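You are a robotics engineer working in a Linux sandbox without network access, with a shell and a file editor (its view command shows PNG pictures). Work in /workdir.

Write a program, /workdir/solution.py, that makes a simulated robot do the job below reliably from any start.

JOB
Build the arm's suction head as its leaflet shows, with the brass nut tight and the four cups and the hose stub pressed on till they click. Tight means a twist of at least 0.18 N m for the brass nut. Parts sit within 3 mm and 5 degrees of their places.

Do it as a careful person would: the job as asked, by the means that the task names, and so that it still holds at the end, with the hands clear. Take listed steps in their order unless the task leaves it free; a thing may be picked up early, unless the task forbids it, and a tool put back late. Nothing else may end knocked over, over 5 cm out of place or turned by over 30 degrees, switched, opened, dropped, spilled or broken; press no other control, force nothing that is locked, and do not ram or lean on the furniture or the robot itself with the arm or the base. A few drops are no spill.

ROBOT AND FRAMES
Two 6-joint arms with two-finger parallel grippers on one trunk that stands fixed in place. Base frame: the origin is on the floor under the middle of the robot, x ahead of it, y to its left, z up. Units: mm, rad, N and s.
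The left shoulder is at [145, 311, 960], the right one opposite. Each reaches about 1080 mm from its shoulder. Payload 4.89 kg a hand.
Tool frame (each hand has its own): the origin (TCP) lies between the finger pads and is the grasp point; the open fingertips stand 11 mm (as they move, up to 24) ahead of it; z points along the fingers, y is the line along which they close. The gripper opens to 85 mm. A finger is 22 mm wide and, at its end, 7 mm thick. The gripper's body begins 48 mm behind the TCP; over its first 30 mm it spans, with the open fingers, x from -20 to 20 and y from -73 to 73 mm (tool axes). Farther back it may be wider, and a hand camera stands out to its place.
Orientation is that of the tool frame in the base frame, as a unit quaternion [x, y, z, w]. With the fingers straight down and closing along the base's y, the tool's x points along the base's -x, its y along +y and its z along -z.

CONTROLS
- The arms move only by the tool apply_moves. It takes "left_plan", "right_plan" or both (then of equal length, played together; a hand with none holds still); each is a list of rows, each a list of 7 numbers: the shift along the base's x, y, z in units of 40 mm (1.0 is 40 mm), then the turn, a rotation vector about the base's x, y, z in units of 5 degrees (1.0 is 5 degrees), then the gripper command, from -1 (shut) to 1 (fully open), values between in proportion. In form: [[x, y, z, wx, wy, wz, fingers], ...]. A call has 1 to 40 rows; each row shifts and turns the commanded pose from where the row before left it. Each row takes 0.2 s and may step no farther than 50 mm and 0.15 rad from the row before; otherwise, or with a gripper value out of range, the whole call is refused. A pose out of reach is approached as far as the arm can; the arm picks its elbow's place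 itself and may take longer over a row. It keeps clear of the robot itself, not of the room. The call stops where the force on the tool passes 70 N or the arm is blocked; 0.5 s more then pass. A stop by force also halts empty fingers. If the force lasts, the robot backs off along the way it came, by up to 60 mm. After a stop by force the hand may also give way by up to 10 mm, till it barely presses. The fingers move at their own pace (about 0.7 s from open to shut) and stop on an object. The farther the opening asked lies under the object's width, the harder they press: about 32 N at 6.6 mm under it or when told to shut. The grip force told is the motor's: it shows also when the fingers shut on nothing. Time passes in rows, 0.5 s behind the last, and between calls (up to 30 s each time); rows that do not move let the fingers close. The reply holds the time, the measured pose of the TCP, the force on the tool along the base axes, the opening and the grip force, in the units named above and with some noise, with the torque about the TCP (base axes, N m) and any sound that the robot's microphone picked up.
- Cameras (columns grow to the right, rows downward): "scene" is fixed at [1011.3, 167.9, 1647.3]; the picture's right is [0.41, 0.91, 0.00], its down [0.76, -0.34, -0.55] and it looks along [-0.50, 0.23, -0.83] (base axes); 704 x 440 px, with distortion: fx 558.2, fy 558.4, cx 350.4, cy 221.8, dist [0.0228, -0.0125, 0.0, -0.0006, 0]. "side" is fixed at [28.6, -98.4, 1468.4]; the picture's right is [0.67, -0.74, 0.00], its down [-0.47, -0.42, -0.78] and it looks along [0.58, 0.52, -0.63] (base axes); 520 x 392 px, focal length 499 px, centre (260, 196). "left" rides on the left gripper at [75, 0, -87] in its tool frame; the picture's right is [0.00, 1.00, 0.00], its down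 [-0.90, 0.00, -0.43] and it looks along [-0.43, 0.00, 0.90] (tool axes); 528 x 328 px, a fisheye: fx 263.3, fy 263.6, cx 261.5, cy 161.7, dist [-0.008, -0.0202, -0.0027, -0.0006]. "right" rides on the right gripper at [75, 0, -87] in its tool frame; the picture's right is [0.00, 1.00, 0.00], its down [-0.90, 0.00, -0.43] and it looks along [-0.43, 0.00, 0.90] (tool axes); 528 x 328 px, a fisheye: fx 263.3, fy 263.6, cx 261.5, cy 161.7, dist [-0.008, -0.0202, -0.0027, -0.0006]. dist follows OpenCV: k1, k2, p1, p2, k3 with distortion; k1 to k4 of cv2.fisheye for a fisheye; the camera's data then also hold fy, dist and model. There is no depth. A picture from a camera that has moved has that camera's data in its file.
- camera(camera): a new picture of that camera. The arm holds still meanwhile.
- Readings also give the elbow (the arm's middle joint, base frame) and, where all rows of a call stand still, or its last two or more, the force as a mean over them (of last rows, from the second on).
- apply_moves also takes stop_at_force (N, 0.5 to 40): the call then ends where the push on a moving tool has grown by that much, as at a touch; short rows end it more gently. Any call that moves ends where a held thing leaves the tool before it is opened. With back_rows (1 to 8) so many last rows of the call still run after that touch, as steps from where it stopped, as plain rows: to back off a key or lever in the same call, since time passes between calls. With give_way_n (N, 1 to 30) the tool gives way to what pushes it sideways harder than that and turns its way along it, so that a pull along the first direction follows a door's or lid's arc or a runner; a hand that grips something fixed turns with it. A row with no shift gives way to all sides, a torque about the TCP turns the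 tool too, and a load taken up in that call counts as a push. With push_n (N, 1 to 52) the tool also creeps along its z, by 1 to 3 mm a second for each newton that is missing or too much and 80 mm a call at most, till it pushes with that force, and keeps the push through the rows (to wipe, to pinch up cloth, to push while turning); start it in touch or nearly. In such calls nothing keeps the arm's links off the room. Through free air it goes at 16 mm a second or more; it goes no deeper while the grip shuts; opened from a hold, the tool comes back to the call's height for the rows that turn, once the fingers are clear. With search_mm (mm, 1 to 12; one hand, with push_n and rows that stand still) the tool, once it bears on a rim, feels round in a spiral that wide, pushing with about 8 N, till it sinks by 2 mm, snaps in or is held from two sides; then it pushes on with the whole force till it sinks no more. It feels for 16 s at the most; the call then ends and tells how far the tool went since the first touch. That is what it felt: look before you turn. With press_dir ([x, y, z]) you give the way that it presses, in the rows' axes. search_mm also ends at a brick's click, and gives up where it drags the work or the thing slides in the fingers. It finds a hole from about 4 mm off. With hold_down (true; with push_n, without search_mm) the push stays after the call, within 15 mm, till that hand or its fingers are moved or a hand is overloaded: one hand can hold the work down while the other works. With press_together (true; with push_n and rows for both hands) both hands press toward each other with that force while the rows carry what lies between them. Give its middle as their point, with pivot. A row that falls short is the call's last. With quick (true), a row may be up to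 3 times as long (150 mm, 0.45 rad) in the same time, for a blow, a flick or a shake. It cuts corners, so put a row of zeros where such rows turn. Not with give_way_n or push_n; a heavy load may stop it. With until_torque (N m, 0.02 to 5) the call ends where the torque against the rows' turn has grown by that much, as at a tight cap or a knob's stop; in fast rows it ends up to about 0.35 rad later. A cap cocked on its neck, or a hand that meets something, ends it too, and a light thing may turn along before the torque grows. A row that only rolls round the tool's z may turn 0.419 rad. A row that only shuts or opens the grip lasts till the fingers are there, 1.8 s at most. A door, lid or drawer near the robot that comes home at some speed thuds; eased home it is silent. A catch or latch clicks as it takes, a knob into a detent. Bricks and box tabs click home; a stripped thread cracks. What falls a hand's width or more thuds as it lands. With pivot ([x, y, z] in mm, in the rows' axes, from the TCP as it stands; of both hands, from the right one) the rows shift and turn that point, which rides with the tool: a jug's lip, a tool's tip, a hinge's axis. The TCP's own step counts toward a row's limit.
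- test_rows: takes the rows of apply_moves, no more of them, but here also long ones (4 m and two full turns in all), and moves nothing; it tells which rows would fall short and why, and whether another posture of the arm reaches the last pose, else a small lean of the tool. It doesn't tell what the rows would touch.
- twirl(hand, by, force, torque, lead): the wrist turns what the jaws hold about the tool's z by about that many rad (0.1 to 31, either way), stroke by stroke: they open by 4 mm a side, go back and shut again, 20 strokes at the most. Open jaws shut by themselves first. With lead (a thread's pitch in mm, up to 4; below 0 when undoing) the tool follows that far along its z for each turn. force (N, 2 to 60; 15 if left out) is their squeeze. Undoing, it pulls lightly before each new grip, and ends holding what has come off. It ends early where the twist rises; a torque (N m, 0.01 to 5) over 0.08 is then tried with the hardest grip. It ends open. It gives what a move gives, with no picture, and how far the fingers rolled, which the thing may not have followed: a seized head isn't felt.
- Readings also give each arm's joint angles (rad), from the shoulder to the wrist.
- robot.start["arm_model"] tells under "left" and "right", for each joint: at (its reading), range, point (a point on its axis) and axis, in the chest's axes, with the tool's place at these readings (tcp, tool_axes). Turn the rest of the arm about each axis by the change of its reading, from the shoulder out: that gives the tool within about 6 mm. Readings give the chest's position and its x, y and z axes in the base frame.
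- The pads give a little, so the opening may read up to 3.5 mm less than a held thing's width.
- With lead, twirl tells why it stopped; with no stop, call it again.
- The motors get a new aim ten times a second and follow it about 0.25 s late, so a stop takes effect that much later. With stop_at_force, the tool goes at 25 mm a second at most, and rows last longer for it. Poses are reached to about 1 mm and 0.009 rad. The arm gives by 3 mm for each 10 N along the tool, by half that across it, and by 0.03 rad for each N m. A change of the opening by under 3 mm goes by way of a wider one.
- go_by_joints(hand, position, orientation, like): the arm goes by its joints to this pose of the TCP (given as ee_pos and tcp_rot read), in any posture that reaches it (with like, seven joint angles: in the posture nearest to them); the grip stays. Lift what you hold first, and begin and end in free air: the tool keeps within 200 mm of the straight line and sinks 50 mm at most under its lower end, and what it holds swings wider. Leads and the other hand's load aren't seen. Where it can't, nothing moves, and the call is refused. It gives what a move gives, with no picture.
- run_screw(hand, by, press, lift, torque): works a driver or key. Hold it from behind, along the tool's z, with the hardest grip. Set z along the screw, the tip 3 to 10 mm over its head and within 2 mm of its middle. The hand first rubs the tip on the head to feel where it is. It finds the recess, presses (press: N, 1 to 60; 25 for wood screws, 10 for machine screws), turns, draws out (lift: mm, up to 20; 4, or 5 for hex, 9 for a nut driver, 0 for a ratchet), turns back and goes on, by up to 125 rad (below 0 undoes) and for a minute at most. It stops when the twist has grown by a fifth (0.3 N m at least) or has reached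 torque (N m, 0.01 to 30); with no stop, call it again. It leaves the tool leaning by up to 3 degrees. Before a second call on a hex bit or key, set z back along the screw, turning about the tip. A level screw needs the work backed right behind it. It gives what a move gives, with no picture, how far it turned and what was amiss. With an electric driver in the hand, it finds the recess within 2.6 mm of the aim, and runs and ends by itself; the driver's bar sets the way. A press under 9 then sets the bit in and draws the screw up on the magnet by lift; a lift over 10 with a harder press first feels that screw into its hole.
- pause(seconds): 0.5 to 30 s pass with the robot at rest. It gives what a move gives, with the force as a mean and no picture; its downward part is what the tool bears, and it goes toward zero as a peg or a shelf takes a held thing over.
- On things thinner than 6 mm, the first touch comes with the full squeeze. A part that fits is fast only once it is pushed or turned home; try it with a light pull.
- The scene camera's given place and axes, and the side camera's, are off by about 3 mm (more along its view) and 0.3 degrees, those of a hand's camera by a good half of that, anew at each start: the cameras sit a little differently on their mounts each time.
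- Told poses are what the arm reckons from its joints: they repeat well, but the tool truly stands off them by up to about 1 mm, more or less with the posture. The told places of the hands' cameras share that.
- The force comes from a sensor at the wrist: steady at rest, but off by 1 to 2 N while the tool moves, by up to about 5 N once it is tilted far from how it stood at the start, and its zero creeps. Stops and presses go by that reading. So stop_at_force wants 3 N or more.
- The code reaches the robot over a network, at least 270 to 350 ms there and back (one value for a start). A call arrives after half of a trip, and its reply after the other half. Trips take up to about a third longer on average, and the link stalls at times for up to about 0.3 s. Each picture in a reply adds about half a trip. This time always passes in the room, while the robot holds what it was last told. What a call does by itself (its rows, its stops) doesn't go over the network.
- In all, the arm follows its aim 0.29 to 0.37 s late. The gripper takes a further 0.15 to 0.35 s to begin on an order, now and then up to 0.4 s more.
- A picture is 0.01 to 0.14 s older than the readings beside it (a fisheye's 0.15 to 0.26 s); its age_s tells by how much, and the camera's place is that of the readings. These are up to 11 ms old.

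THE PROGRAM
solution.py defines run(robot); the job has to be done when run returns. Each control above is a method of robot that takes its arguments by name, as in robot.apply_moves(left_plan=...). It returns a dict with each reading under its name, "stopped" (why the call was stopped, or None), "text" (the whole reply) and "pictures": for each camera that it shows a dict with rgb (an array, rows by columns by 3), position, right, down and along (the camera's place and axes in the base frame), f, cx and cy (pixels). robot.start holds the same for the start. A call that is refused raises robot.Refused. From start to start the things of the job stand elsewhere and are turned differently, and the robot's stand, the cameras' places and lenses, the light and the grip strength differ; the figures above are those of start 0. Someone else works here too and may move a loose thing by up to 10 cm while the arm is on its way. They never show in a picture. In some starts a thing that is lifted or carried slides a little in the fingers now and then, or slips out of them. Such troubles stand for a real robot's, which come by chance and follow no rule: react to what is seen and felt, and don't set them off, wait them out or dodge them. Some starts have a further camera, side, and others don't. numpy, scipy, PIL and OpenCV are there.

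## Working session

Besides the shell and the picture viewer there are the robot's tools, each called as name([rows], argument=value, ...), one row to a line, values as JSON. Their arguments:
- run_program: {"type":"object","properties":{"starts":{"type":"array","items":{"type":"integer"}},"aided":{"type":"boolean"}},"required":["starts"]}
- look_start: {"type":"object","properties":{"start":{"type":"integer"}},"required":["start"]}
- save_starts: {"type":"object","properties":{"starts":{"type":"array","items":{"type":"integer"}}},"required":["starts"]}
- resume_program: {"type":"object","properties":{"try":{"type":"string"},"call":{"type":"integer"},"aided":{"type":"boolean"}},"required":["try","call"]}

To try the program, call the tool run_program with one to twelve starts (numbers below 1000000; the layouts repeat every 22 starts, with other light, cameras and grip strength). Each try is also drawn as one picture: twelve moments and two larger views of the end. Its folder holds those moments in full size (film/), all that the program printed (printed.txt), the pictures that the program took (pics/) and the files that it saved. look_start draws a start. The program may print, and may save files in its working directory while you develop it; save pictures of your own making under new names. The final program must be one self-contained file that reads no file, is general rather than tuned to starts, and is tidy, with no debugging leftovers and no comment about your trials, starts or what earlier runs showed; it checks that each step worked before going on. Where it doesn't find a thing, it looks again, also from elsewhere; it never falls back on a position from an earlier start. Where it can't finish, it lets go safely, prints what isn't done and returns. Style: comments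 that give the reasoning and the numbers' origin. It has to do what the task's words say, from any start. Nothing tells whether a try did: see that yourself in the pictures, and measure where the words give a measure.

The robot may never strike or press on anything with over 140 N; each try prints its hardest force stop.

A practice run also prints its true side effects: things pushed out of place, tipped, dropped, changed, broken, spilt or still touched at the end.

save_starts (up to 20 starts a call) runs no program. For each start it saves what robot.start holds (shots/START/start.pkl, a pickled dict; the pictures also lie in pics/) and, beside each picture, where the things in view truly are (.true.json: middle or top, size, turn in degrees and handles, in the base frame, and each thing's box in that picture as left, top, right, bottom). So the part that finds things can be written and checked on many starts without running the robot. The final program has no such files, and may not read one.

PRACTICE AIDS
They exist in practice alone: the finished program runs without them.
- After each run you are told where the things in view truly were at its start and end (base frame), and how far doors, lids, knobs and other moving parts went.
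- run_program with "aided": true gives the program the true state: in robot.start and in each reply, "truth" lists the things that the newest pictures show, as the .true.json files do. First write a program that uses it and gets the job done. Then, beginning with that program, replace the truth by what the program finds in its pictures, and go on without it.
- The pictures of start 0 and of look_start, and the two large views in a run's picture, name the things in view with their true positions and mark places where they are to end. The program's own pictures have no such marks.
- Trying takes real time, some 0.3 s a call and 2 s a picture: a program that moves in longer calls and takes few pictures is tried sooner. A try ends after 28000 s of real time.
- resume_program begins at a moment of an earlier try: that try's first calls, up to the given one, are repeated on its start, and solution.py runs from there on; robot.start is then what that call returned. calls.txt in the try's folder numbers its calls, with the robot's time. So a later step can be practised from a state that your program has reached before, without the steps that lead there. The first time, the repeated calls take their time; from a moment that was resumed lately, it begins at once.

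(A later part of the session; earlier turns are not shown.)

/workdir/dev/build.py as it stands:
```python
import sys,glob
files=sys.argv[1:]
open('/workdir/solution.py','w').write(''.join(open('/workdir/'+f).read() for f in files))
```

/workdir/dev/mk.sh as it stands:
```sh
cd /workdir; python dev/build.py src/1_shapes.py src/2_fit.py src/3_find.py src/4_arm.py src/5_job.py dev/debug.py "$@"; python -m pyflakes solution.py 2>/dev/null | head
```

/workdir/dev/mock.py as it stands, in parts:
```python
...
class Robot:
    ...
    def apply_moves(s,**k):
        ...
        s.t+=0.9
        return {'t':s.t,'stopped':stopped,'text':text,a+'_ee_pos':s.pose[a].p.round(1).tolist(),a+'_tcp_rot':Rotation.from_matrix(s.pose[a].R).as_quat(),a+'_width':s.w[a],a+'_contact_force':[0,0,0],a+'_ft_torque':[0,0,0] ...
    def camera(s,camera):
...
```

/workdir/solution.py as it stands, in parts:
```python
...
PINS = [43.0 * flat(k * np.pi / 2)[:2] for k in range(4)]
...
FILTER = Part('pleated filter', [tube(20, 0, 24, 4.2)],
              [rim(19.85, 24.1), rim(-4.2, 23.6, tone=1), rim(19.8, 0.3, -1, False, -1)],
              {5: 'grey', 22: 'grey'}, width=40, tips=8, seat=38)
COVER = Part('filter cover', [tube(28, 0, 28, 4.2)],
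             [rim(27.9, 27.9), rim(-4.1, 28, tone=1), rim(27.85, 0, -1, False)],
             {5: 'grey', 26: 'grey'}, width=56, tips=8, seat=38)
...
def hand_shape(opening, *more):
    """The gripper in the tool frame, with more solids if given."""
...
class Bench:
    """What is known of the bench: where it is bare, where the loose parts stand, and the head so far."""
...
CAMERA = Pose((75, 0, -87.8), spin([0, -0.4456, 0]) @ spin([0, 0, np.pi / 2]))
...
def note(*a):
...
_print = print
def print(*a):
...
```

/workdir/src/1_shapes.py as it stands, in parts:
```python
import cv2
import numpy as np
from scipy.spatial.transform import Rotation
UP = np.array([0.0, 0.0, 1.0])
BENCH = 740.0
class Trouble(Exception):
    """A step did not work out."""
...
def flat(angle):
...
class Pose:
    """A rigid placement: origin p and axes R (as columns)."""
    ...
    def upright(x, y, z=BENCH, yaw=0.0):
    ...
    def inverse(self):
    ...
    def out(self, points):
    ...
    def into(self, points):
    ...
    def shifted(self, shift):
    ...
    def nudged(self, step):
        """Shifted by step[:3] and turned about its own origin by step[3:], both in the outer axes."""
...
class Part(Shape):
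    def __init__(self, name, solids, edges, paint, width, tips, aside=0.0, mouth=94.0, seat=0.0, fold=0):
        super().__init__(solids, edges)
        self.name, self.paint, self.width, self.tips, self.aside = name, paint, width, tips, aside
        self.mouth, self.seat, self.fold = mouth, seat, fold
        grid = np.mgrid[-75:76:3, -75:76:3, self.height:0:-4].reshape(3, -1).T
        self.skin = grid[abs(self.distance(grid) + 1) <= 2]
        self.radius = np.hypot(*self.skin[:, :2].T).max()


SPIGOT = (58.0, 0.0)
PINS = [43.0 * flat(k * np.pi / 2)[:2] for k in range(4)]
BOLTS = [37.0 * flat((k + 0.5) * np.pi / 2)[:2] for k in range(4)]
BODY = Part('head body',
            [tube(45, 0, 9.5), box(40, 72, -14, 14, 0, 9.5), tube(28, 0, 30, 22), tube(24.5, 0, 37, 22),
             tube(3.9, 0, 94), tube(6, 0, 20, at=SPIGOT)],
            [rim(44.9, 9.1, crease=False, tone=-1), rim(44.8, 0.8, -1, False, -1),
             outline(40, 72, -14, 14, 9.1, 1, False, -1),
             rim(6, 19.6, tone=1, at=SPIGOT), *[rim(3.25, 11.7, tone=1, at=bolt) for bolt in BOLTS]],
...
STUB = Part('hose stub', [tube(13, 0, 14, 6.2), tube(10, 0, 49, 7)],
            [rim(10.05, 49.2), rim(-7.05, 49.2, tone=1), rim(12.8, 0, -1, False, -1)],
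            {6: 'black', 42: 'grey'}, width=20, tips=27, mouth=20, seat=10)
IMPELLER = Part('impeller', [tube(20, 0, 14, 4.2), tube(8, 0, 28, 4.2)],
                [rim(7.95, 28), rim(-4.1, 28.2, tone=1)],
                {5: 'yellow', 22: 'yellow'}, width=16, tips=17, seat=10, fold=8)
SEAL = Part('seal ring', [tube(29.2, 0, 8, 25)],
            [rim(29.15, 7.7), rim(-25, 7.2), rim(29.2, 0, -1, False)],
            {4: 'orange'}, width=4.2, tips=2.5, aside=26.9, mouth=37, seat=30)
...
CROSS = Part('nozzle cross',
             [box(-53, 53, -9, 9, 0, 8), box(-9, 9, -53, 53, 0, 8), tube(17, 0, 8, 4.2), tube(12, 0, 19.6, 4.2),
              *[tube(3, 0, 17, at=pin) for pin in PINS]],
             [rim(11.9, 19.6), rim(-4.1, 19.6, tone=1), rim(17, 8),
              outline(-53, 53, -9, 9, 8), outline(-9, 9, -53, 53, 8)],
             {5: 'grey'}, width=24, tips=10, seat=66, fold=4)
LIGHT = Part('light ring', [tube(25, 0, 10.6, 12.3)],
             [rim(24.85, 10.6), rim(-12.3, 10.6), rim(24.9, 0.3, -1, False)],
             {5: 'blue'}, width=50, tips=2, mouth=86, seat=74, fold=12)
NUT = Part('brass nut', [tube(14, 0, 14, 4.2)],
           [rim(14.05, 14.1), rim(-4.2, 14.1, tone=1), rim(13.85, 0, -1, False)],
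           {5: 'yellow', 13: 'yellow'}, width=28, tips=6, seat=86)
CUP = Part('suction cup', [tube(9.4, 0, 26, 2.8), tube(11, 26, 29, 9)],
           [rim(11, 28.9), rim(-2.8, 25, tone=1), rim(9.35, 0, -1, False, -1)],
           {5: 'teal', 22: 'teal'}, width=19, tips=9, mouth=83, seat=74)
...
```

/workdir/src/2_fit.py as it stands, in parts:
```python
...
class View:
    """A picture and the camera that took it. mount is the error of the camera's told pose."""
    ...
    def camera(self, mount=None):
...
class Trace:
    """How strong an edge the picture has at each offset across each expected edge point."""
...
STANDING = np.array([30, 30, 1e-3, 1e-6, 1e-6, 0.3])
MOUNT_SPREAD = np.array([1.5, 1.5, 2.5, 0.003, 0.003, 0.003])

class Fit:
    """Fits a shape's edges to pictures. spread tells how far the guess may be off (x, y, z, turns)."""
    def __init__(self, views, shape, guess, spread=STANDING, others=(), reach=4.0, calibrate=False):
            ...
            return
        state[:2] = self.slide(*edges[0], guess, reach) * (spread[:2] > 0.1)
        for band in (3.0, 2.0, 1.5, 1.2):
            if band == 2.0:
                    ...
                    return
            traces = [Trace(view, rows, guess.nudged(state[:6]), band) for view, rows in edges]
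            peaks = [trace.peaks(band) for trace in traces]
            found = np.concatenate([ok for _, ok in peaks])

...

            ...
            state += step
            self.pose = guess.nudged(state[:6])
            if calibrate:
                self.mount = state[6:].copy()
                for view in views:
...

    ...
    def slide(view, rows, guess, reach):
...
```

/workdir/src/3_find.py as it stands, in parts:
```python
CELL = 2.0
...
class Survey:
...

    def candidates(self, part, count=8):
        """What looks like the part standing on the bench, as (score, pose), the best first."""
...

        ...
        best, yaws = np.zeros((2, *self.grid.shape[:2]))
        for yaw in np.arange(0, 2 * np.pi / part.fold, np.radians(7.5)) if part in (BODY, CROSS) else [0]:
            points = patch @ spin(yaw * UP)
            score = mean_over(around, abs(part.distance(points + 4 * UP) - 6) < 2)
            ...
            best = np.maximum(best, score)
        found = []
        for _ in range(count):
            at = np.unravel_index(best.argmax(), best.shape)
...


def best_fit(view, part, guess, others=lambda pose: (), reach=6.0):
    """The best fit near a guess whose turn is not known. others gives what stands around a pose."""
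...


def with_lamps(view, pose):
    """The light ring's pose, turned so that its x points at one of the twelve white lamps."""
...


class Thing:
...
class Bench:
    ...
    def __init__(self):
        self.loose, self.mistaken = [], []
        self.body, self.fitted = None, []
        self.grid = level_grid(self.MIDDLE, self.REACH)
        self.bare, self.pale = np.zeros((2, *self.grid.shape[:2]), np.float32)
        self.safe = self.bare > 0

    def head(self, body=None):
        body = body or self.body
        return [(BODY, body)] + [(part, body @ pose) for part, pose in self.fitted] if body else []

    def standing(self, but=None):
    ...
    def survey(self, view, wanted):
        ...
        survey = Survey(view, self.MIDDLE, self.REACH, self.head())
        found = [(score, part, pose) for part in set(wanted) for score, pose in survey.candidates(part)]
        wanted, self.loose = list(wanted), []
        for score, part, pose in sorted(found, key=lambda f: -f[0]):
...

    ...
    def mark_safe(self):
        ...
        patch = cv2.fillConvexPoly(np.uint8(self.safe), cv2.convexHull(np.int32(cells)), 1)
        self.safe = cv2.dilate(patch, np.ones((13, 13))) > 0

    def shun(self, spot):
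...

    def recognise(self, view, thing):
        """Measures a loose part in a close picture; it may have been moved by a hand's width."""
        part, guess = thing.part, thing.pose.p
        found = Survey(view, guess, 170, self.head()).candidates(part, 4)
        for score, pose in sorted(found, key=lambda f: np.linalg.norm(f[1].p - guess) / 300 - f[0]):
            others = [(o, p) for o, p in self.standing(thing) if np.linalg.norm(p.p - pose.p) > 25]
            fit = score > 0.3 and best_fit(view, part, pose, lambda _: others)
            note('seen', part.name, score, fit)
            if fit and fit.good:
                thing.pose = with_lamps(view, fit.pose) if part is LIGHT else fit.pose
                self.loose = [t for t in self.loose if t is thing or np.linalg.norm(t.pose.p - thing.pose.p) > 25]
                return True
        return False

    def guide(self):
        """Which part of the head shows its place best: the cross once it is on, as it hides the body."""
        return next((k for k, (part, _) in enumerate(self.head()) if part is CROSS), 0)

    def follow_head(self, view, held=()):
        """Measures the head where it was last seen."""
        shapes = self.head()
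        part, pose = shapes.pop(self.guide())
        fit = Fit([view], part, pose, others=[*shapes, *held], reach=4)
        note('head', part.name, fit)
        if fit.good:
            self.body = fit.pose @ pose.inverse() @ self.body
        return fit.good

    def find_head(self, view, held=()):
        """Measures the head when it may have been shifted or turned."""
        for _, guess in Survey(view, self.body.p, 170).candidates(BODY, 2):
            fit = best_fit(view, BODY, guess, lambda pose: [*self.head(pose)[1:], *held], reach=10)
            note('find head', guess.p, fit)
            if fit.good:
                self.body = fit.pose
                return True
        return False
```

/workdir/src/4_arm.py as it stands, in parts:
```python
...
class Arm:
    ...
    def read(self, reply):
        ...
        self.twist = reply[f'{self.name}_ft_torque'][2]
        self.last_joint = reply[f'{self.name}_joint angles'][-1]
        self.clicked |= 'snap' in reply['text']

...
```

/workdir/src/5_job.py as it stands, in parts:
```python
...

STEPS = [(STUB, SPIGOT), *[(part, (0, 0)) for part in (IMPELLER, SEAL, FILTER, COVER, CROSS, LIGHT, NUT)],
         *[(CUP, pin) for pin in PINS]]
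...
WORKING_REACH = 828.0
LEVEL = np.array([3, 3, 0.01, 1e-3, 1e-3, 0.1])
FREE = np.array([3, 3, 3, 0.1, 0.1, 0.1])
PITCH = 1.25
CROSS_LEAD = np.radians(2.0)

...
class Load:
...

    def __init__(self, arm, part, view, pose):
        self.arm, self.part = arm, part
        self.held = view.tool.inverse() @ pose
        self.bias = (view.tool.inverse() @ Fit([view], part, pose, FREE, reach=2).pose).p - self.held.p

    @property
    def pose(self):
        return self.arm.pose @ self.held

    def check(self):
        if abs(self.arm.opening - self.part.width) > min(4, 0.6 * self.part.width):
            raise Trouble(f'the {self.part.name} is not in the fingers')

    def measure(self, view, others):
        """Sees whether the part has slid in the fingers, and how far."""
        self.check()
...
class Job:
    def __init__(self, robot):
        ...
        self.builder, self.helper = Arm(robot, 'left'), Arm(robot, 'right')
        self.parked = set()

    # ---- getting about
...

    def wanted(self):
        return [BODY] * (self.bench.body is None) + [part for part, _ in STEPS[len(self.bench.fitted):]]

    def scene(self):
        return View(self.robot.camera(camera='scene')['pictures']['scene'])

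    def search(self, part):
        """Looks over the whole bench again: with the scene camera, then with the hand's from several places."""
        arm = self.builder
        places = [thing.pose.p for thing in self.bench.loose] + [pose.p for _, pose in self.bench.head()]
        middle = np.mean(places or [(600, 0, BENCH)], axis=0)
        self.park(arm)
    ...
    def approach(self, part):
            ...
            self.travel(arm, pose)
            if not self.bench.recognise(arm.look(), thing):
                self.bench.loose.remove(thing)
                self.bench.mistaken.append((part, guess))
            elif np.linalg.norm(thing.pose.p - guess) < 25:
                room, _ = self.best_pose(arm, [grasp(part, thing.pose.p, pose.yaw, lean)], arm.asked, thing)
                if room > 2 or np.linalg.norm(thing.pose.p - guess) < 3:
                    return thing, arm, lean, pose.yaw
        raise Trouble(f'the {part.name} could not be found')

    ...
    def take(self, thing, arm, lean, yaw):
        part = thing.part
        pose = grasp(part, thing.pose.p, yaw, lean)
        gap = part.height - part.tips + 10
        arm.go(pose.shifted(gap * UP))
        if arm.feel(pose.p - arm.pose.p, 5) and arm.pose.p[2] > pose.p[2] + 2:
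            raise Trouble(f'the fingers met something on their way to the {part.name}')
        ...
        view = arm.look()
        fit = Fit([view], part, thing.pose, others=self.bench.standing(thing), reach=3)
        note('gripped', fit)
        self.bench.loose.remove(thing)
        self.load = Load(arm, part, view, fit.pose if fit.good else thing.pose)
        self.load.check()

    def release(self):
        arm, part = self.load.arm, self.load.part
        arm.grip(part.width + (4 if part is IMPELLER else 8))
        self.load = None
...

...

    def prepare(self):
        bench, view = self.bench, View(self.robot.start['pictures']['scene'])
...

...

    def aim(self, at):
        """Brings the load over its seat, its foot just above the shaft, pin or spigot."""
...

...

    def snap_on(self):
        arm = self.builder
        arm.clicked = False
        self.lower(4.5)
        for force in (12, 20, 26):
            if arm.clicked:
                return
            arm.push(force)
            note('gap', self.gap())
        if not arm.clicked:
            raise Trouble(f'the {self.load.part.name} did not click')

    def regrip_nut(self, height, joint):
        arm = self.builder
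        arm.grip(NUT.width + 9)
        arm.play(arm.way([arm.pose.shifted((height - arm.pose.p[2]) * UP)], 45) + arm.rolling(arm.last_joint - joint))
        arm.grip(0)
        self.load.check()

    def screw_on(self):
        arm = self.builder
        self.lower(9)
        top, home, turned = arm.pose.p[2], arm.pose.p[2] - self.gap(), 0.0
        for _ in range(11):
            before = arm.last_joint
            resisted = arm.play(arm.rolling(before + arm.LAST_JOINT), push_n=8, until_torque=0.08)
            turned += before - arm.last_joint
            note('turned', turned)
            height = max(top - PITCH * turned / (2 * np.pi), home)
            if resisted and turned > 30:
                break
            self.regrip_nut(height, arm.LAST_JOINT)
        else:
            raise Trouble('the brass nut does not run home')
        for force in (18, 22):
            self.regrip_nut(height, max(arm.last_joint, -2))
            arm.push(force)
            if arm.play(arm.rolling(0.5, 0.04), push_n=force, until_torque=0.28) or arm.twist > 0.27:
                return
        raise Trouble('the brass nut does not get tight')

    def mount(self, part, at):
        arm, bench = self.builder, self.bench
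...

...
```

```bash
cd /workdir; cp -r src src_v1; python - <<'E'
def sub(p, pairs):
    s=open(p).read()
    for a,b in pairs:
        assert s.count(a)==1,(p,a,s.count(a))
        s=s.replace(a,b)
    open(p,'w').write(s)

sub('src/1_shapes.py',[("""SPIGOT = (58.0, 0.0)
""",'''class Stack:
    """Parts that move as one. members are (part, pose in the stack's frame)."""
    turns = np.radians(np.arange(0, 360, 6))

    def __init__(self, pose):
        self.pose, self.members, self.edges = pose, [], np.zeros((0, 9))

    def add(self, part, pose):
        pose = self.pose.inverse() @ pose
        self.members.append((part, pose))
        if part is not SEAL:
            rows = part.edges
            self.edges = np.vstack([self.edges, np.hstack([pose.out(rows[:, :3]), rows[:, 3:6] @ pose.R.T, rows[:, 6:]])])

    def parts(self):
        return [(part, self.pose @ pose) for part, pose in self.members]

    def distance(self, points):
        return np.min([part.distance(pose.into(points)) for part, pose in self.members], axis=0)


SPIGOT = (58.0, 0.0)
'''),
("""        self.mouth, self.seat, self.fold = mouth, seat, fold
""","""        self.mouth, self.seat, self.fold = mouth, seat, fold
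        self.turns = Stack.turns[:len(Stack.turns) // fold] if fold in (1, 4) else [0.0]
"""),
("width=16, tips=17, seat=10, fold=8)","width=16, tips=17, seat=10)"),
])

sub('src/2_fit.py',[("""        state[:2] = self.slide(*edges[0], guess, reach) * (spread[:2] > 0.1)
        for band""","""        starts = [guess.shifted([*self.slide(view, rows, guess, reach), 0]) for view, rows in edges]
        state[:3] = starts[0].p - guess.p
        for band"""),
("""                    return
            traces = [Trace(view, rows, guess.nudged(state[:6]), band) for view, rows in edges]
""","""                    return
            traces = [Trace(view, rows, start, band) for (view, rows), start in zip(edges, starts)]
"""),
("""            self.pose = guess.nudged(state[:6])
""","""            self.pose = guess.nudged(state[:6])
            starts = [self.pose] * len(views)
"""),
("""MOUNT_SPREAD""" + """ = np.array""","""ROUGH = np.array([30, 30, 4, 1e-6, 1e-6, 0.3])
MOUNT_SPREAD = np.array"""),
])

s=open('src/3_find.py').read()
a=s.index('def best_fit'); b=s.index('def with_lamps')
s=s[:a]+'''def locate(view, shape, guess, others, reach, turns=(0.0,)):
    """Fits a standing shape near a guess, starting from each of these turns. Its height is left free, as a
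    camera that sits a little off along its view sees everything too large or too small; it is then slid
    along the line of sight to where it stands."""
    fit = max((Fit([view], shape, guess @ Pose.upright(0, 0, 0, turn), ROUGH, others, reach) for turn in turns),
              key=lambda f: f.weight)
    fit = Fit([view], shape, fit.pose, ROUGH, others, reach=2)
    sight = fit.pose.out(shape.edges[:, :3].mean(axis=0)) - view.camera().p
    fit.pose = fit.pose.shifted(sight * (guess.p[2] - fit.pose.p[2]) / sight[2])
    return fit


'''+s[b:]
a=s.index('    def recognise')
s=s[:a]+'''    def recognise(self, view, thing):
        """Measures a loose part in a close picture; it may have been moved by a hand's width."""
        part, guess = thing.part, thing.pose.p
        found = Survey(view, guess, 170, self.head()).candidates(part, 4)
        for score, pose in sorted(found, key=lambda f: np.linalg.norm(f[1].p - guess) / 300 - f[0]):
            others = [(o, p) for o, p in self.standing(thing) if np.linalg.norm(p.p - pose.p) > 25]
            fit = score > 0.3 and locate(view, part, pose, others, 18 if part is BODY else 6, part.turns)
            note('seen', part.name, score, fit)
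            if fit and fit.good:
                thing.pose = with_lamps(view, fit.pose) if part is LIGHT else fit.pose
                self.loose = [t for t in self.loose if t is thing or np.linalg.norm(t.pose.p - thing.pose.p) > 25]
                return True
        return False

    def fit_on(self, part, pose):
        """Notes a part as fitted. The cross can turn on the body, so it begins a stack of its own."""
        if part in (BODY, CROSS):
            self.stacks.append(Stack(Pose.upright(*pose.p[:2], BENCH, pose.yaw)))
        self.stacks[-1].add(part, pose)

    def move_head(self, top):
        motion = top @ self.stacks[-1].pose.inverse()
        for stack in self.stacks:
            stack.pose = motion @ stack.pose

    def follow_head(self, view, held=()):
        """Measures the head, by its upper stack, where it was last seen."""
        top = self.stacks[-1]
        fit = Fit([view], top, top.pose, others=held, reach=4)
        note('head', fit)
        if fit.good:
            self.move_head(fit.pose)
        return fit.good

    def find_head(self, view, held=()):
        """Measures the head when it may have been shifted or turned, and each stack's own turn."""
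        base, top = self.stacks[0], self.stacks[-1]
        for guess in [top.pose] + [pose for _, pose in Survey(view, top.pose.p, 170).candidates(BODY, 3)]:
            fit = locate(view, top, guess, held, 22, top.turns)
            note('find head', guess.p, fit)
            if not fit.good:
                continue
            self.move_head(fit.pose)
            if base is not top:
                fit = locate(view, base, base.pose, [*top.parts(), *held], 2, base.turns)
                note('base', fit)
                base.pose = Pose.upright(*top.pose.p, fit.pose.yaw) if fit.good else base.pose
            return fit.good
        return False
'''
open('src/3_find.py','w').write(s)
sub('src/3_find.py',[("""        self.loose, self.mistaken = [], []
        self.body, self.fitted = None, []
""","""        self.loose, self.mistaken, self.stacks = [], [], []
"""),
("""    def head(self, body=None):
        body = body or self.body
        return [(BODY, body)] + [(part, body @ pose) for part, pose in self.fitted] if body else []
""","""    def head(self):
        return [member for stack in self.stacks for member in stack.parts()]
"""),
("""        for yaw in np.arange(0, 2 * np.pi / part.fold, np.radians(7.5)) if part in (BODY, CROSS) else [0]:
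""","""        for yaw in part.turns:
"""),
("""        self.safe = self.bare > 0
""","""        self.safe, self.likely = self.bare > 0, self.bare >= 0
"""),
("""        found = [(score, part, pose) for part in set(wanted) for score, pose in survey.candidates(part)]
""","""        found = [(score, part, pose) for part in set(wanted) for score, pose in survey.candidates(part, 8, self.likely)]
"""),
("def candidates(self, part, count=8):","def candidates(self, part, count, within=True):"),
("""        found = []
        for _ in range(count):""","""        found, best = [], best * within
        for _ in range(count):"""),
("""        self.safe = cv2.dilate(patch, np.ones((13, 13))) > 0
""","""        outside = CELL * cv2.distanceTransform(1 - patch, cv2.DIST_L2, 5)
        self.safe, self.likely = outside < 14, outside < 260
"""),
])
sub('src/4_arm.py',[("self.last_joint = reply[","self.last_joint = self.side * reply[")])

s=open('src/5_job.py').read()
a=s.index('    def wanted(self):'); b=s.index('    def scene')
s=s[:a]+'''    def wanted(self):
        return [part for part, _ in STEPS[len(self.bench.head()):]]

    def looks_round(self, arm, p):
        """Pictures of a place from three sides, from high enough to show a hand's width round it."""
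        for roll in (0, 2, -2):
            yaw = arm.easy_yaw(p) + roll
            self.travel(arm, tool(p + 190 * UP - 30 * flat(yaw), yaw))
            yield arm.look()

'''+s[b:]
a=s.index('    def mount(self')
s=s[:a]+'''    def on_seat(self, part, at):
        """Looks for the part on its shaft, pin or spigot. Returns its pose there, or None."""
        arm, bench = self.builder, self.bench
        self.travel(arm, arm.pose)
        for view in chain([arm.look()], self.looks_round(arm, bench.stacks[-1].pose.p)):
            place = self.seat(part, at)
            shaft = [(part, place)]
            if bench.follow_head(view, shaft) or bench.find_head(view, shaft):
                place = self.seat(part, at)
                fit = max((Fit([view], part, place.shifted(up * UP), THREADED, bench.head(), reach=1)
                           for up in range(0, int(part.mouth - part.seat) + 1, 3)), key=lambda f: f.weight)
                note('placed', fit, (fit.pose.p - place.p).round(2))
                if fit.share > 0.45 and fit.count >= 20 and np.linalg.norm((fit.pose.p - place.p)[:2]) < 2:
                    return fit.pose
        return None

    def mount(self, part, at):
        arm = self.builder
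        pose = self.at_head and self.on_seat(part, at)
        if pose:
            self.take_again(part, pose)
        else:
            self.at_head = False
            self.fetch(part)
            self.at_head = True
            self.aim(at)
        self.lower({NUT: 9, SEAL: 6, STUB: 5, CUP: 5}.get(part, 3.5))
        yaw = self.load.pose.yaw
        try:
            if part is NUT:
                self.screw_on()
            elif part in (STUB, CUP):
                self.snap_on()
        finally:
            self.release()
        pose = self.on_seat(part, at)
        if not pose or pose.p[2] > BENCH + part.seat + (4.5 if part is SEAL else 3):
            raise Trouble(f'the {part.name} is not down on its seat')
        self.bench.fit_on(part, Pose.upright(*self.seat(part, at).p, pose.yaw if part is CROSS else yaw))
        self.at_head = arm.clicked = False

    def free_hand(self):
        """After a step that failed: what is still held goes back on the bench, and the hands go up."""
        for _ in range(3):
            if self.load and self.load.there:
                try:
                    self.travel(self.load.arm, self.load.arm.pose)
                    self.set_down()
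                except Trouble as trouble:
                    print(f'Trying another spot: {trouble}.')
        if self.load:
            self.bench.loose.append(self.load.thing)
            self.release()
        for arm in {self.builder, self.helper} - self.parked:
            self.travel(arm, arm.pose)

    def build(self):
        """Takes the steps in turn. A step that fails is begun afresh, five times at the most."""
        self.get_ready()
        for part, at in STEPS:
            note('=====', part.name)
            for tries_left in range(5, -1, -1):
                try:
                    self.place_body() if part is BODY else self.mount(part, at)
                    break
                except Trouble as trouble:
                    if not tries_left:
                        raise
                    print(f'Trying again: {trouble}.')
                    self.free_hand()
                    self.bench.mistaken.clear()


def run(robot):
    job = Job(robot)
    try:
        job.build()
        print('The suction head is built.')
    except (Trouble, robot.Refused) as trouble:
        print(f'Giving up: {trouble}. Not done: {", ".join(part.name for part in job.wanted())}.')
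    try:
        job.free_hand()
        job.park(job.builder)
    except (Trouble, robot.Refused) as trouble:
        print(f'The hands could not be drawn back: {trouble}.')
'''
a=s.index('    def prepare(self):'); b=s.index('    def aim(self')
s=s[:a]+'''    def get_ready(self):
        bench, view = self.bench, View(self.robot.start['pictures']['scene'])
        bench.survey(view, self.wanted())
        bench.map(view)
        bench.mark_safe()
        self.builder, self.helper = sorted((self.builder, self.helper), key=lambda arm: sum(
            12 * (arm.distance(t.pose.p) > WORKING_REACH) if t.part is BODY else arm.distance(t.pose.p) > 885
            for t in bench.loose))
        note('builder', self.builder.name, [(t.part.name[:4], *map(int, t.pose.p[:2])) for t in bench.loose])

    def place_body(self):
        for _ in range(3):
            thing, arm, lean, yaw = self.approach(BODY)
            self.bench.map(self.scene())
            if self.builder.distance(thing.pose.p) < WORKING_REACH:
                self.bench.fit_on(BODY, self.calibrate(thing.pose))
                return self.bench.loose.remove(thing)
            self.take(thing, arm, lean, yaw)
            self.set_down()
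        raise Trouble('the head body could not be brought within reach')

    def calibrate(self, body):
        """Finds how the builder's camera sits on its mount, from six pictures of the body. Returns the body's pose."""
        arm, views = self.builder, []
        for roll, height, back in ((0, 140, 0), (0, 200, 0), (2, 140, 0), (2, 140, 55), (-2, 140, 55), (-2, 200, -20)):
            yaw = arm.easy_yaw(body.p) + roll
            self.travel(arm, tool(body.p + height * UP - back * flat(yaw), yaw))
            views.append(arm.look())
        fit = Fit(views, BODY, body, reach=10, calibrate=True)
        fit = Fit(views, BODY, fit.pose, reach=2, calibrate=True)
        note('calibrated', fit, fit.mount.round(4))
        if fit.share < 0.75:
            raise Trouble('the pictures of the head body do not agree')
        arm.mount = fit.mount
        return fit.pose

    # ---- building

    def see_head(self, view):
        """Measures the head in this picture and says so, or else goes to look for it from higher up."""
        if self.bench.follow_head(view, self.load.seen_in(view)):
            return True
        for view in self.looks_round(self.builder, self.bench.stacks[-1].pose.p):
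            if self.bench.find_head(view, self.load.seen_in(view)):
                return False
        raise Trouble('the head is not to be seen')

    def seat(self, part, at):
        frame = self.bench.stacks[-1].pose
        return Pose.upright(*frame.out([*at, 0])[:2], BENCH + part.seat, frame.yaw + CROSS_LEAD * (part is CROSS))

'''+s[b:]
a=s.index('    def snap_on'); b=s.index('    def on_seat')
s=s[:a]+'''    def snap_on(self):
        for force in (12, 18, 24):
            if not self.builder.clicked:
                self.builder.push(force)
                note('gap', self.gap())
        if not self.builder.clicked:
            raise Trouble(f'the {self.load.part.name} did not click')

    def regrip_nut(self, height, joint):
        arm = self.builder
        arm.grip(NUT.width + 9)
        arm.play(arm.way([arm.pose.shifted((height - arm.pose.p[2]) * UP)], 45) + arm.rolling(arm.last_joint - joint))
        arm.grip(0)
        self.load.check()

    def screw_on(self):
        arm = self.builder
        home, left = arm.pose.p[2] - self.gap(), self.gap()
        for _ in range(11):
            before = arm.last_joint
            resisted = arm.play(arm.rolling(before + arm.LAST_JOINT), push_n=8, until_torque=0.08)
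            left -= PITCH * (before - arm.last_joint) / (2 * np.pi)
            note('left', left)
            if resisted and left < 1.5:
                break
            self.regrip_nut(home + max(left, 0), arm.LAST_JOINT)
        else:
            raise Trouble('the brass nut does not run home')
        proofs = 0
        for force in (16, 16, 20, 20):
            self.regrip_nut(home, max(arm.last_joint, -2))
            arm.push(force)
            resisted = arm.play(arm.rolling(0.5, 0.04), push_n=force, until_torque=0.26) or arm.twist > 0.25
            proofs += bool(resisted) and arm.pose.p[2] > home - NUT.tips
            if proofs == 2:
                return
        raise Trouble('the brass nut does not get tight')

'''+s[b:]
open('src/5_job.py','w').write(s)
sub('src/5_job.py',[("STEPS = [(STUB, SPIGOT), *[","STEPS = [(BODY, None), (STUB, SPIGOT), *["),
("PITCH = 1.25\nCROSS_LEAD = np.radians(2.0)","THREADED = np.array([0.4, 0.4, 3, 0.05, 0.05, 0.1])\nPITCH = 1.25\nCROSS_LEAD = np.radians(1.5)"),
("""    def __init__(self, arm, part, view, pose):
        self.arm, self.part = arm, part
        self.held = view.tool.inverse() @ pose
        self.bias = (view.tool.inverse() @ Fit([view], part, pose, FREE, reach=2).pose).p - self.held.p
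""","""    def __init__(self, arm, thing, view):
        self.arm, self.thing, self.part = arm, thing, thing.part
        self.held = view.tool.inverse() @ thing.pose
        self.bias = (view.tool.inverse() @ Fit([view], self.part, thing.pose, FREE, reach=2).pose).p - self.held.p
"""),
("""    def check(self):
        if abs(self.arm.opening - self.part.width) > min(4, 0.6 * self.part.width):
""","""    @property
    def there(self):
        return self.arm.opening > 0.4 * self.part.width

    def seen_in(self, view):
        return [(self.part, view.tool @ self.held)]

    def check(self):
        if not self.there or abs(self.arm.opening - self.part.width) > 4:
"""),
("        self.parked = set()\n","        self.parked, self.at_head = set(), False\n"),
("""            if not self.bench.recognise(arm.look(), thing):
                self.bench.loose.remove(thing)
                self.bench.mistaken.append((part, guess))
            elif np.linalg.norm(thing.pose.p - guess) < 25:
                room, _ = self.best_pose(arm, [grasp(part, thing.pose.p, pose.yaw, lean)], arm.asked, thing)
                if room > 2 or np.linalg.norm(thing.pose.p - guess) < 3:
                    return thing, arm, lean, pose.yaw
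""","""            if self.bench.recognise(arm.look(), thing):
                room, _ = self.best_pose(arm, [grasp(part, thing.pose.p, pose.yaw, lean)], arm.asked, thing)
                if np.linalg.norm(thing.pose.p - guess) < (25 if room > 2 else 3):
                    return thing, arm, lean, pose.yaw
            elif not any(self.bench.recognise(view, thing) for view in self.looks_round(arm, guess)):
                self.bench.loose.remove(thing)
                self.bench.mistaken.append((part, guess))
"""),
("""        part = thing.part
        pose = grasp(part, thing.pose.p, yaw, lean)
        gap = part.height - part.tips + 10
        arm.go(pose.shifted(gap * UP))
        if arm.feel""","""        part, others = thing.part, self.bench.standing(thing)
        arm.go(grasp(part, thing.pose.p + (part.height - part.tips + 10) * UP, yaw, lean), settle=2)
        fit = locate(arm.look(), part, thing.pose, others, 4)
        note('close', fit)
        if not fit.good:
            raise Trouble(f'the {part.name} is no longer where it was seen')
        pose = grasp(part, fit.pose.p, yaw, lean)
        if arm.feel"""),
("""        fit = Fit([view], part, thing.pose, others=self.bench.standing(thing), reach=3)
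        note('gripped', fit)
        self.bench.loose.remove(thing)
        self.load = Load(arm, part, view, fit.pose if fit.good else thing.pose)
        self.load.check()
""","""        gripped = Fit([view], part, fit.pose, others=others, reach=3)
        note('gripped', gripped)
        thing.pose = (gripped if gripped.good else fit).pose
        self.bench.loose = [t for t in self.bench.loose if t is not thing]
        self.load = Load(arm, thing, view)
        self.load.check()

    def take_again(self, part, pose):
        \"\"\"Takes hold of a part that is on the head but not home.\"\"\"
        arm, lean = self.builder, np.radians(30) * (part is SEAL)
        arm.asked = part.width + part.play
        _, goal = self.best_pose(arm, [grasp(part, pose.p, yaw, lean) for yaw in ALL_ROUND], arm.asked)
        if goal is None:
            raise Trouble('the head is out of reach')
        self.travel(arm, goal)
        self.take(Thing(part, Pose.upright(*pose.p, pose.yaw)), arm, lean, goal.yaw)
"""),
("arm.grip(part.width + (4 if part is IMPELLER else 8))","arm.grip(part.width + part.play)"),
])
sub('src/1_shapes.py',[("import cv2\n","from itertools import chain\n\nimport cv2\n"),
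("aside=0.0, mouth=94.0, seat=0.0, fold=0):","aside=0.0, play=8.0, mouth=94.0, seat=0.0, fold=0):"),
("self.mouth, self.seat, self.fold = mouth, seat, fold","self.play, self.mouth, self.seat, self.fold = play, mouth, seat, fold"),
("width=16, tips=17, seat=10)","width=16, tips=17, play=4, seat=10)")])
E
sh dev/mk.sh; python -c "exec(open('solution.py').read())"; python - <<'E'
import pickle
S=pickle.load(open('/workdir/runs/024_start0/shots.pkl','rb'))
print(S[58].keys()); print(S[58]['truth'][:3])
E
```

```text
dict_keys(['position', 'right', 'down', 'along', 'f', 'cx', 'cy', 'fy', 'dist', 'model', 'age_s', 'rgb', 'tag', 'cam', 'width', 'mount', 'truth'])
[{'name': 'head body', 'centre': [528.0, 460.0, 787.0], 'size': [117.0, 90.0, 94.0], 'yaw': 77.0, 'tilt': 0, 'foot_top_z': [740.0, 834.0]}, {'name': 'impeller', 'centre': [525.0, 446.0, 764.0], 'size': [42.0, 42.0, 28.0], 'yaw': 80.0, 'tilt': 0, 'foot_top_z': [750.0, 778.0]}, {'name': 'pleated filter', 'centre': [525.0, 447.0, 790.0], 'size': [40.0, 40.0, 24.0], 'yaw': -154.0, 'tilt': 0, 'foot_top_z': [778.0, 802.0]}]
```

```bash
cd /workdir; python - <<'E'
p='src/5_job.py'; s=open(p).read()
s=s.replace("""            self.at_head = False
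            self.fetch(part)""","""            self.at_head = arm.clicked = False
            self.fetch(part)""").replace("""pose.yaw if part is CROSS else yaw))
        self.at_head = arm.clicked = False""","""pose.yaw if part is CROSS else yaw))
        self.at_head = False""")
open(p,'w').write(s)
E
sh dev/mk.sh; cat > dev/off.py <<'E'
import pickle,time,sys
exec(open('/workdir/solution.py').read())
note=lambda *a:_print('     ',*a)
PARTS={p.name:p for p in (BODY,STUB,IMPELLER,SEAL,FILTER,COVER,CROSS,LIGHT,NUT,CUP)}
def shots(run): return pickle.load(open(f'/workdir/runs/{run}/shots.pkl','rb'))
def mkview(s,mount=None):
    v=View(s,s['mount'] if mount is None else mount); v.tool=v.told@CAMERA.inverse(); v.hidden_by=[(hand_shape(s['width']),v.tool)]; return v
def tpose(o):
    part=PARTS[o['name']]; y=np.radians(o['yaw']); p=np.array(o['centre'][:2])-(13.5*flat(y)[:2] if part is BODY else 0)
    return part,Pose.upright(*p,o['foot_top_z'][0],y)
def things(s): return [tpose(o) for o in s['truth'] if o['name'] in PARTS]
E
cat > dev/t3.py <<'E'
exec(open('/workdir/dev/off.py').read())
for run,g in (('024_start5',(853,12)),('024_start3',(780,-68)),('024_start8',(628,-268))):
    S=shots(run); b=Bench(); t=Thing(BODY,Pose.upright(*g)); t0=time.time()
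    _print(run,b.recognise(mkview(S[0]),t),[(p.p,np.degrees(p.yaw)) for a,p in things(S[0]) if a is BODY],time.time()-t0)
views=[mkview(s) for s in S[2:8]]
f=Fit(views,BODY,t.pose,reach=10,calibrate=True); _print(f,f.mount)
f=Fit(views,BODY,f.pose,reach=2,calibrate=True); _print(f,f.mount)
def bench_of(s,off=np.zeros(3)):
    T=things(s); B=[p for a,p in T if a is BODY][0]; b=Bench(); held=[]
    for part,at in STEPS[:9]+STEPS[9:10]:
        for a,p in T:
            if a is part and np.hypot(*(p.p-B.p)[:2])<70:
                if p.p[2]>BENCH+part.seat+2.5: held.append((a,p.shifted(off))); continue
                F=b.stacks[-1].pose if b.stacks else B.shifted(off)
                if part is CUP: at=min(PINS,key=lambda q:np.linalg.norm(F.out([*q,0])[:2]-p.p[:2]))
                b.fit_on(part,Pose.upright(*F.out([*(at if at is not None else (0,0)),0])[:2],BENCH+part.seat,p.yaw))
    return b,held
S=shots('024_start0')
for i in (11,12,15,16,20,21,24,25,28,29,32,33,36,37,40,41,47,48,52,53,54,57,58,60,61,63,64,72,73,76,78,79,80):
    if not any(a is BODY for a,p in things(S[i])): continue
    b,held=bench_of(S[i],np.array([1.8,0,0])); t0=time.time(); _print(i,end=' '); b.follow_head(mkview(S[i]),held)
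for run,idx in (('024_start0',(42,43,65,66,67)),('024_start12',(42,43,44,45))):
    S=shots(run)
    for i in idx:
        b,held=bench_of(S[i],np.array([1.8,0,0])); b.move_head(b.stacks[-1].pose.nudged(np.array([5,-8,0,0,0,0.6])))
        t0=time.time(); _print(i,b.find_head(mkview(S[i]),held),time.time()-t0)
E
python dev/t3.py 2>&1 | cut -c1-170
```

```text
      seen head body 0.6479288935661316 [849.24  24.43 740.  ] yaw -85.8 tilt 0.0 share 0.75/163
024_start5 True [(array([847.0582876 ,  25.46711468, 740.        ]), np.float64(-86.0))] 1.8492727279663086
      seen head body 0.8106861114501953 [778.11 -69.14 740.  ] yaw 22.3 tilt 0.0 share 0.87/133
024_start3 True [(array([778.48301796, -67.05718901, 740.        ]), np.float64(22.0))] 1.7234950065612793
      seen head body 0.8433893918991089 [ 629.59 -274.24  740.  ] yaw -86.9 tilt 0.0 share 0.98/130
024_start8 True [(array([ 630.29346459, -271.51850128,  740.        ]), np.float64(-87.0))] 1.6522650718688965
[ 629.86 -271.41  740.  ] yaw -86.8 tilt 0.0 share 0.94/879 [ 1.81075036 -0.26163439 -1.06127791 -0.00285511  0.00462077 -0.00225088]
[ 629.86 -271.41  740.  ] yaw -86.8 tilt 0.0 share 0.94/879 [ 1.8108231  -0.26150756 -1.0611543  -0.00285427  0.00462058 -0.00225135]
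11       head [524.3  446.77 740.  ] yaw 91.9 tilt 0.0 share 0.98/54
12       head [524.3  446.93 740.  ] yaw 92.3 tilt 0.0 share 0.86/169
15       head [524.6  447.08 740.  ] yaw 92.2 tilt 0.0 share 0.82/158
16       head [525.37 446.94 740.  ] yaw 92.5 tilt 0.0 share 0.88/214
20       head [524.46 446.97 740.  ] yaw 92.5 tilt 0.0 share 0.90/91
21       head [524.17 446.44 740.  ] yaw 91.9 tilt 0.0 share 0.83/153
24       head [524.59 446.58 740.  ] yaw 92.0 tilt 0.0 share 0.83/185
25       head [524.53 446.27 740.  ] yaw 91.9 tilt 0.0 share 0.75/250
28       head [524.25 445.94 740.  ] yaw 91.8 tilt 0.0 share 0.64/130
29       head [524.42 445.75 740.  ] yaw 91.6 tilt 0.0 share 0.84/215
32       head [524.25 445.68 740.  ] yaw 91.5 tilt 0.0 share 0.84/100
33       head [524.45 445.65 740.  ] yaw -86.1 tilt 0.0 share 0.79/180
36       head [524.76 445.82 740.  ] yaw -86.0 tilt 0.0 share 0.89/95
37       head [524.73 445.89 740.  ] yaw -86.0 tilt 0.0 share 0.71/98
40       head [524.27 446.51 740.  ] yaw -86.0 tilt 0.0 share 0.00/0
41       head [524.46 445.62 740.  ] yaw -86.0 tilt 0.0 share 0.86/177
47       head [525.85 445.94 740.  ] yaw -101.1 tilt 0.0 share 0.84/267
48       head [526.   446.08 740.  ] yaw -100.9 tilt 0.0 share 0.78/260
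52       head [527.   446.39 740.  ] yaw -101.3 tilt 0.0 share 0.99/70
53       head [526.9  446.49 740.  ] yaw -101.1 tilt 0.0 share 0.94/77
54       head [526.26 446.47 740.  ] yaw -101.4 tilt 0.0 share 0.84/207
57       head [526.6  446.92 740.  ] yaw -101.5 tilt 0.0 share 0.93/114
58       head [526.46 446.89 740.  ] yaw -101.5 tilt 0.0 share 0.96/112
60       head [526.69 446.98 740.  ] yaw -101.4 tilt 0.0 share 0.96/113
61       head [526.48 447.24 740.  ] yaw -101.5 tilt 0.0 share 0.94/109
63       head [526.53 446.95 740.  ] yaw -101.4 tilt 0.0 share 0.88/112
64       head [526.57 446.8  740.  ] yaw -101.6 tilt 0.0 share 0.89/108
72       head [526.54 446.88 740.  ] yaw -101.5 tilt 0.0 share 0.95/111
73       head [526.51 446.   740.  ] yaw -105.1 tilt 0.0 share 0.83/252
76       head [526.76 445.96 740.  ] yaw -105.2 tilt 0.0 share 0.75/412
78       head [526.49 446.2  740.  ] yaw -105.2 tilt 0.0 share 0.75/408
79       head [526.71 445.95 740.  ] yaw -105.2 tilt 0.0 share 0.76/392
80       head [526.55 445.93 740.  ] yaw -105.1 tilt 0.0 share 0.77/466
      find head [531.76316077 437.84600413 740.        ] [526.02 445.47 740.  ] yaw 78.6 tilt 0.0 share 0.89/271
      base [526.17 445.56 740.  ] yaw 76.8 tilt 0.0 share 0.74/155
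42 True 6.084009647369385
      find head [531.76316077 437.84600413 740.        ] [526.16 445.78 740.  ] yaw -11.3 tilt 0.0 share 0.86/270
      base [526.52 445.69 740.  ] yaw 76.9 tilt 0.0 share 0.83/113
43 True 5.826694965362549
      find head [531.76316077 438.84600413 740.        ] [526.4 446.6 740. ] yaw -101.6 tilt 0.0 share 0.85/367
      base [526.58 446.57 740.  ] yaw 77.0 tilt 0.0 share 0.83/94
65 True 7.270655393600464
      find head [531.76316077 438.84600413 740.        ] [526.25 446.51 740.  ] yaw -101.6 tilt 0.0 share 0.79/384
      base [526.48 446.54 740.  ] yaw 76.9 tilt 0.0 share 0.83/110
66 True 7.188756227493286
      find head [531.76316077 438.84600413 740.        ] [526.53 446.42 740.  ] yaw -101.6 tilt 0.0 share 0.88/363
      base [526.8 446.6 740. ] yaw 76.9 tilt 0.0 share 0.85/144
67 True 7.518499851226807
      find head [686.34492987 561.80736605 740.        ] [680.11 571.17 740.  ] yaw 62.1 tilt 0.0 share 0.72/269
      base [680.4  571.08 740.  ] yaw -118.6 tilt 0.0 share 0.77/82
42 True 5.952089071273804
      find head [686.34492987 561.80736605 740.        ] [680.02 571.36 740.  ] yaw -28.0 tilt 0.0 share 0.77/268
      base [680.53 571.41 740.  ] yaw -119.0 tilt 0.0 share 0.87/131
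43 True 5.209636926651001
      find head [686.34492987 561.80736605 740.        ] [680.07 571.09 740.  ] yaw -28.0 tilt 0.0 share 0.71/266
      base [680.15 571.45 740.  ] yaw -119.0 tilt 0.0 share 0.81/123
44 True 5.140671253204346
      find head [686.34492987 561.80736605 740.        ] [680.23 571.23 740.  ] yaw -28.0 tilt 0.0 share 0.72/267
      base [680.45 571.33 740.  ] yaw -118.9 tilt 0.0 share 0.85/120
45 True 5.043575286865234
```

```bash
cd /workdir; python dev/mock.py "[1,5,12]" 2>&1 | cut -c1-250
```

```text
Trying again: the brass nut does not run home.
Trying again: the brass nut does not run home.
Trying again: the brass nut does not run home.
Trying again: the brass nut does not run home.
Trying again: the brass nut does not run home.
Giving up: the brass nut does not run home. Not done: brass nut, suction cup, suction cup, suction cup, suction cup.
1 right t=730 cpu=7 leaf (39, 37) slack 9 roll 3.13 relays 2 NOT 0 ['    room -4.4']
The suction head is built.
5 left t=486 cpu=7 leaf (18, 276) slack 8 roll 2.95 relays 5 NOT 0 ['    room -4.4']
The suction head is built.
12 left t=373 cpu=6 leaf (21, 187) slack 130 roll 2.95 relays 0 NOT 0 ['    room -4.27']
```

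```bash
cd /workdir; sed -i "s/a+'_joint angles':\[roll\]/a+'_joint angles':[roll*arm.side]/" dev/mock.py; python dev/mock.py "[1]" 2>&1 | cut -c1-250
```

```text
The suction head is built.
1 right t=416 cpu=6 leaf (39, 37) slack 9 roll 2.95 relays 2 NOT 0 ['    room -4.4']
```

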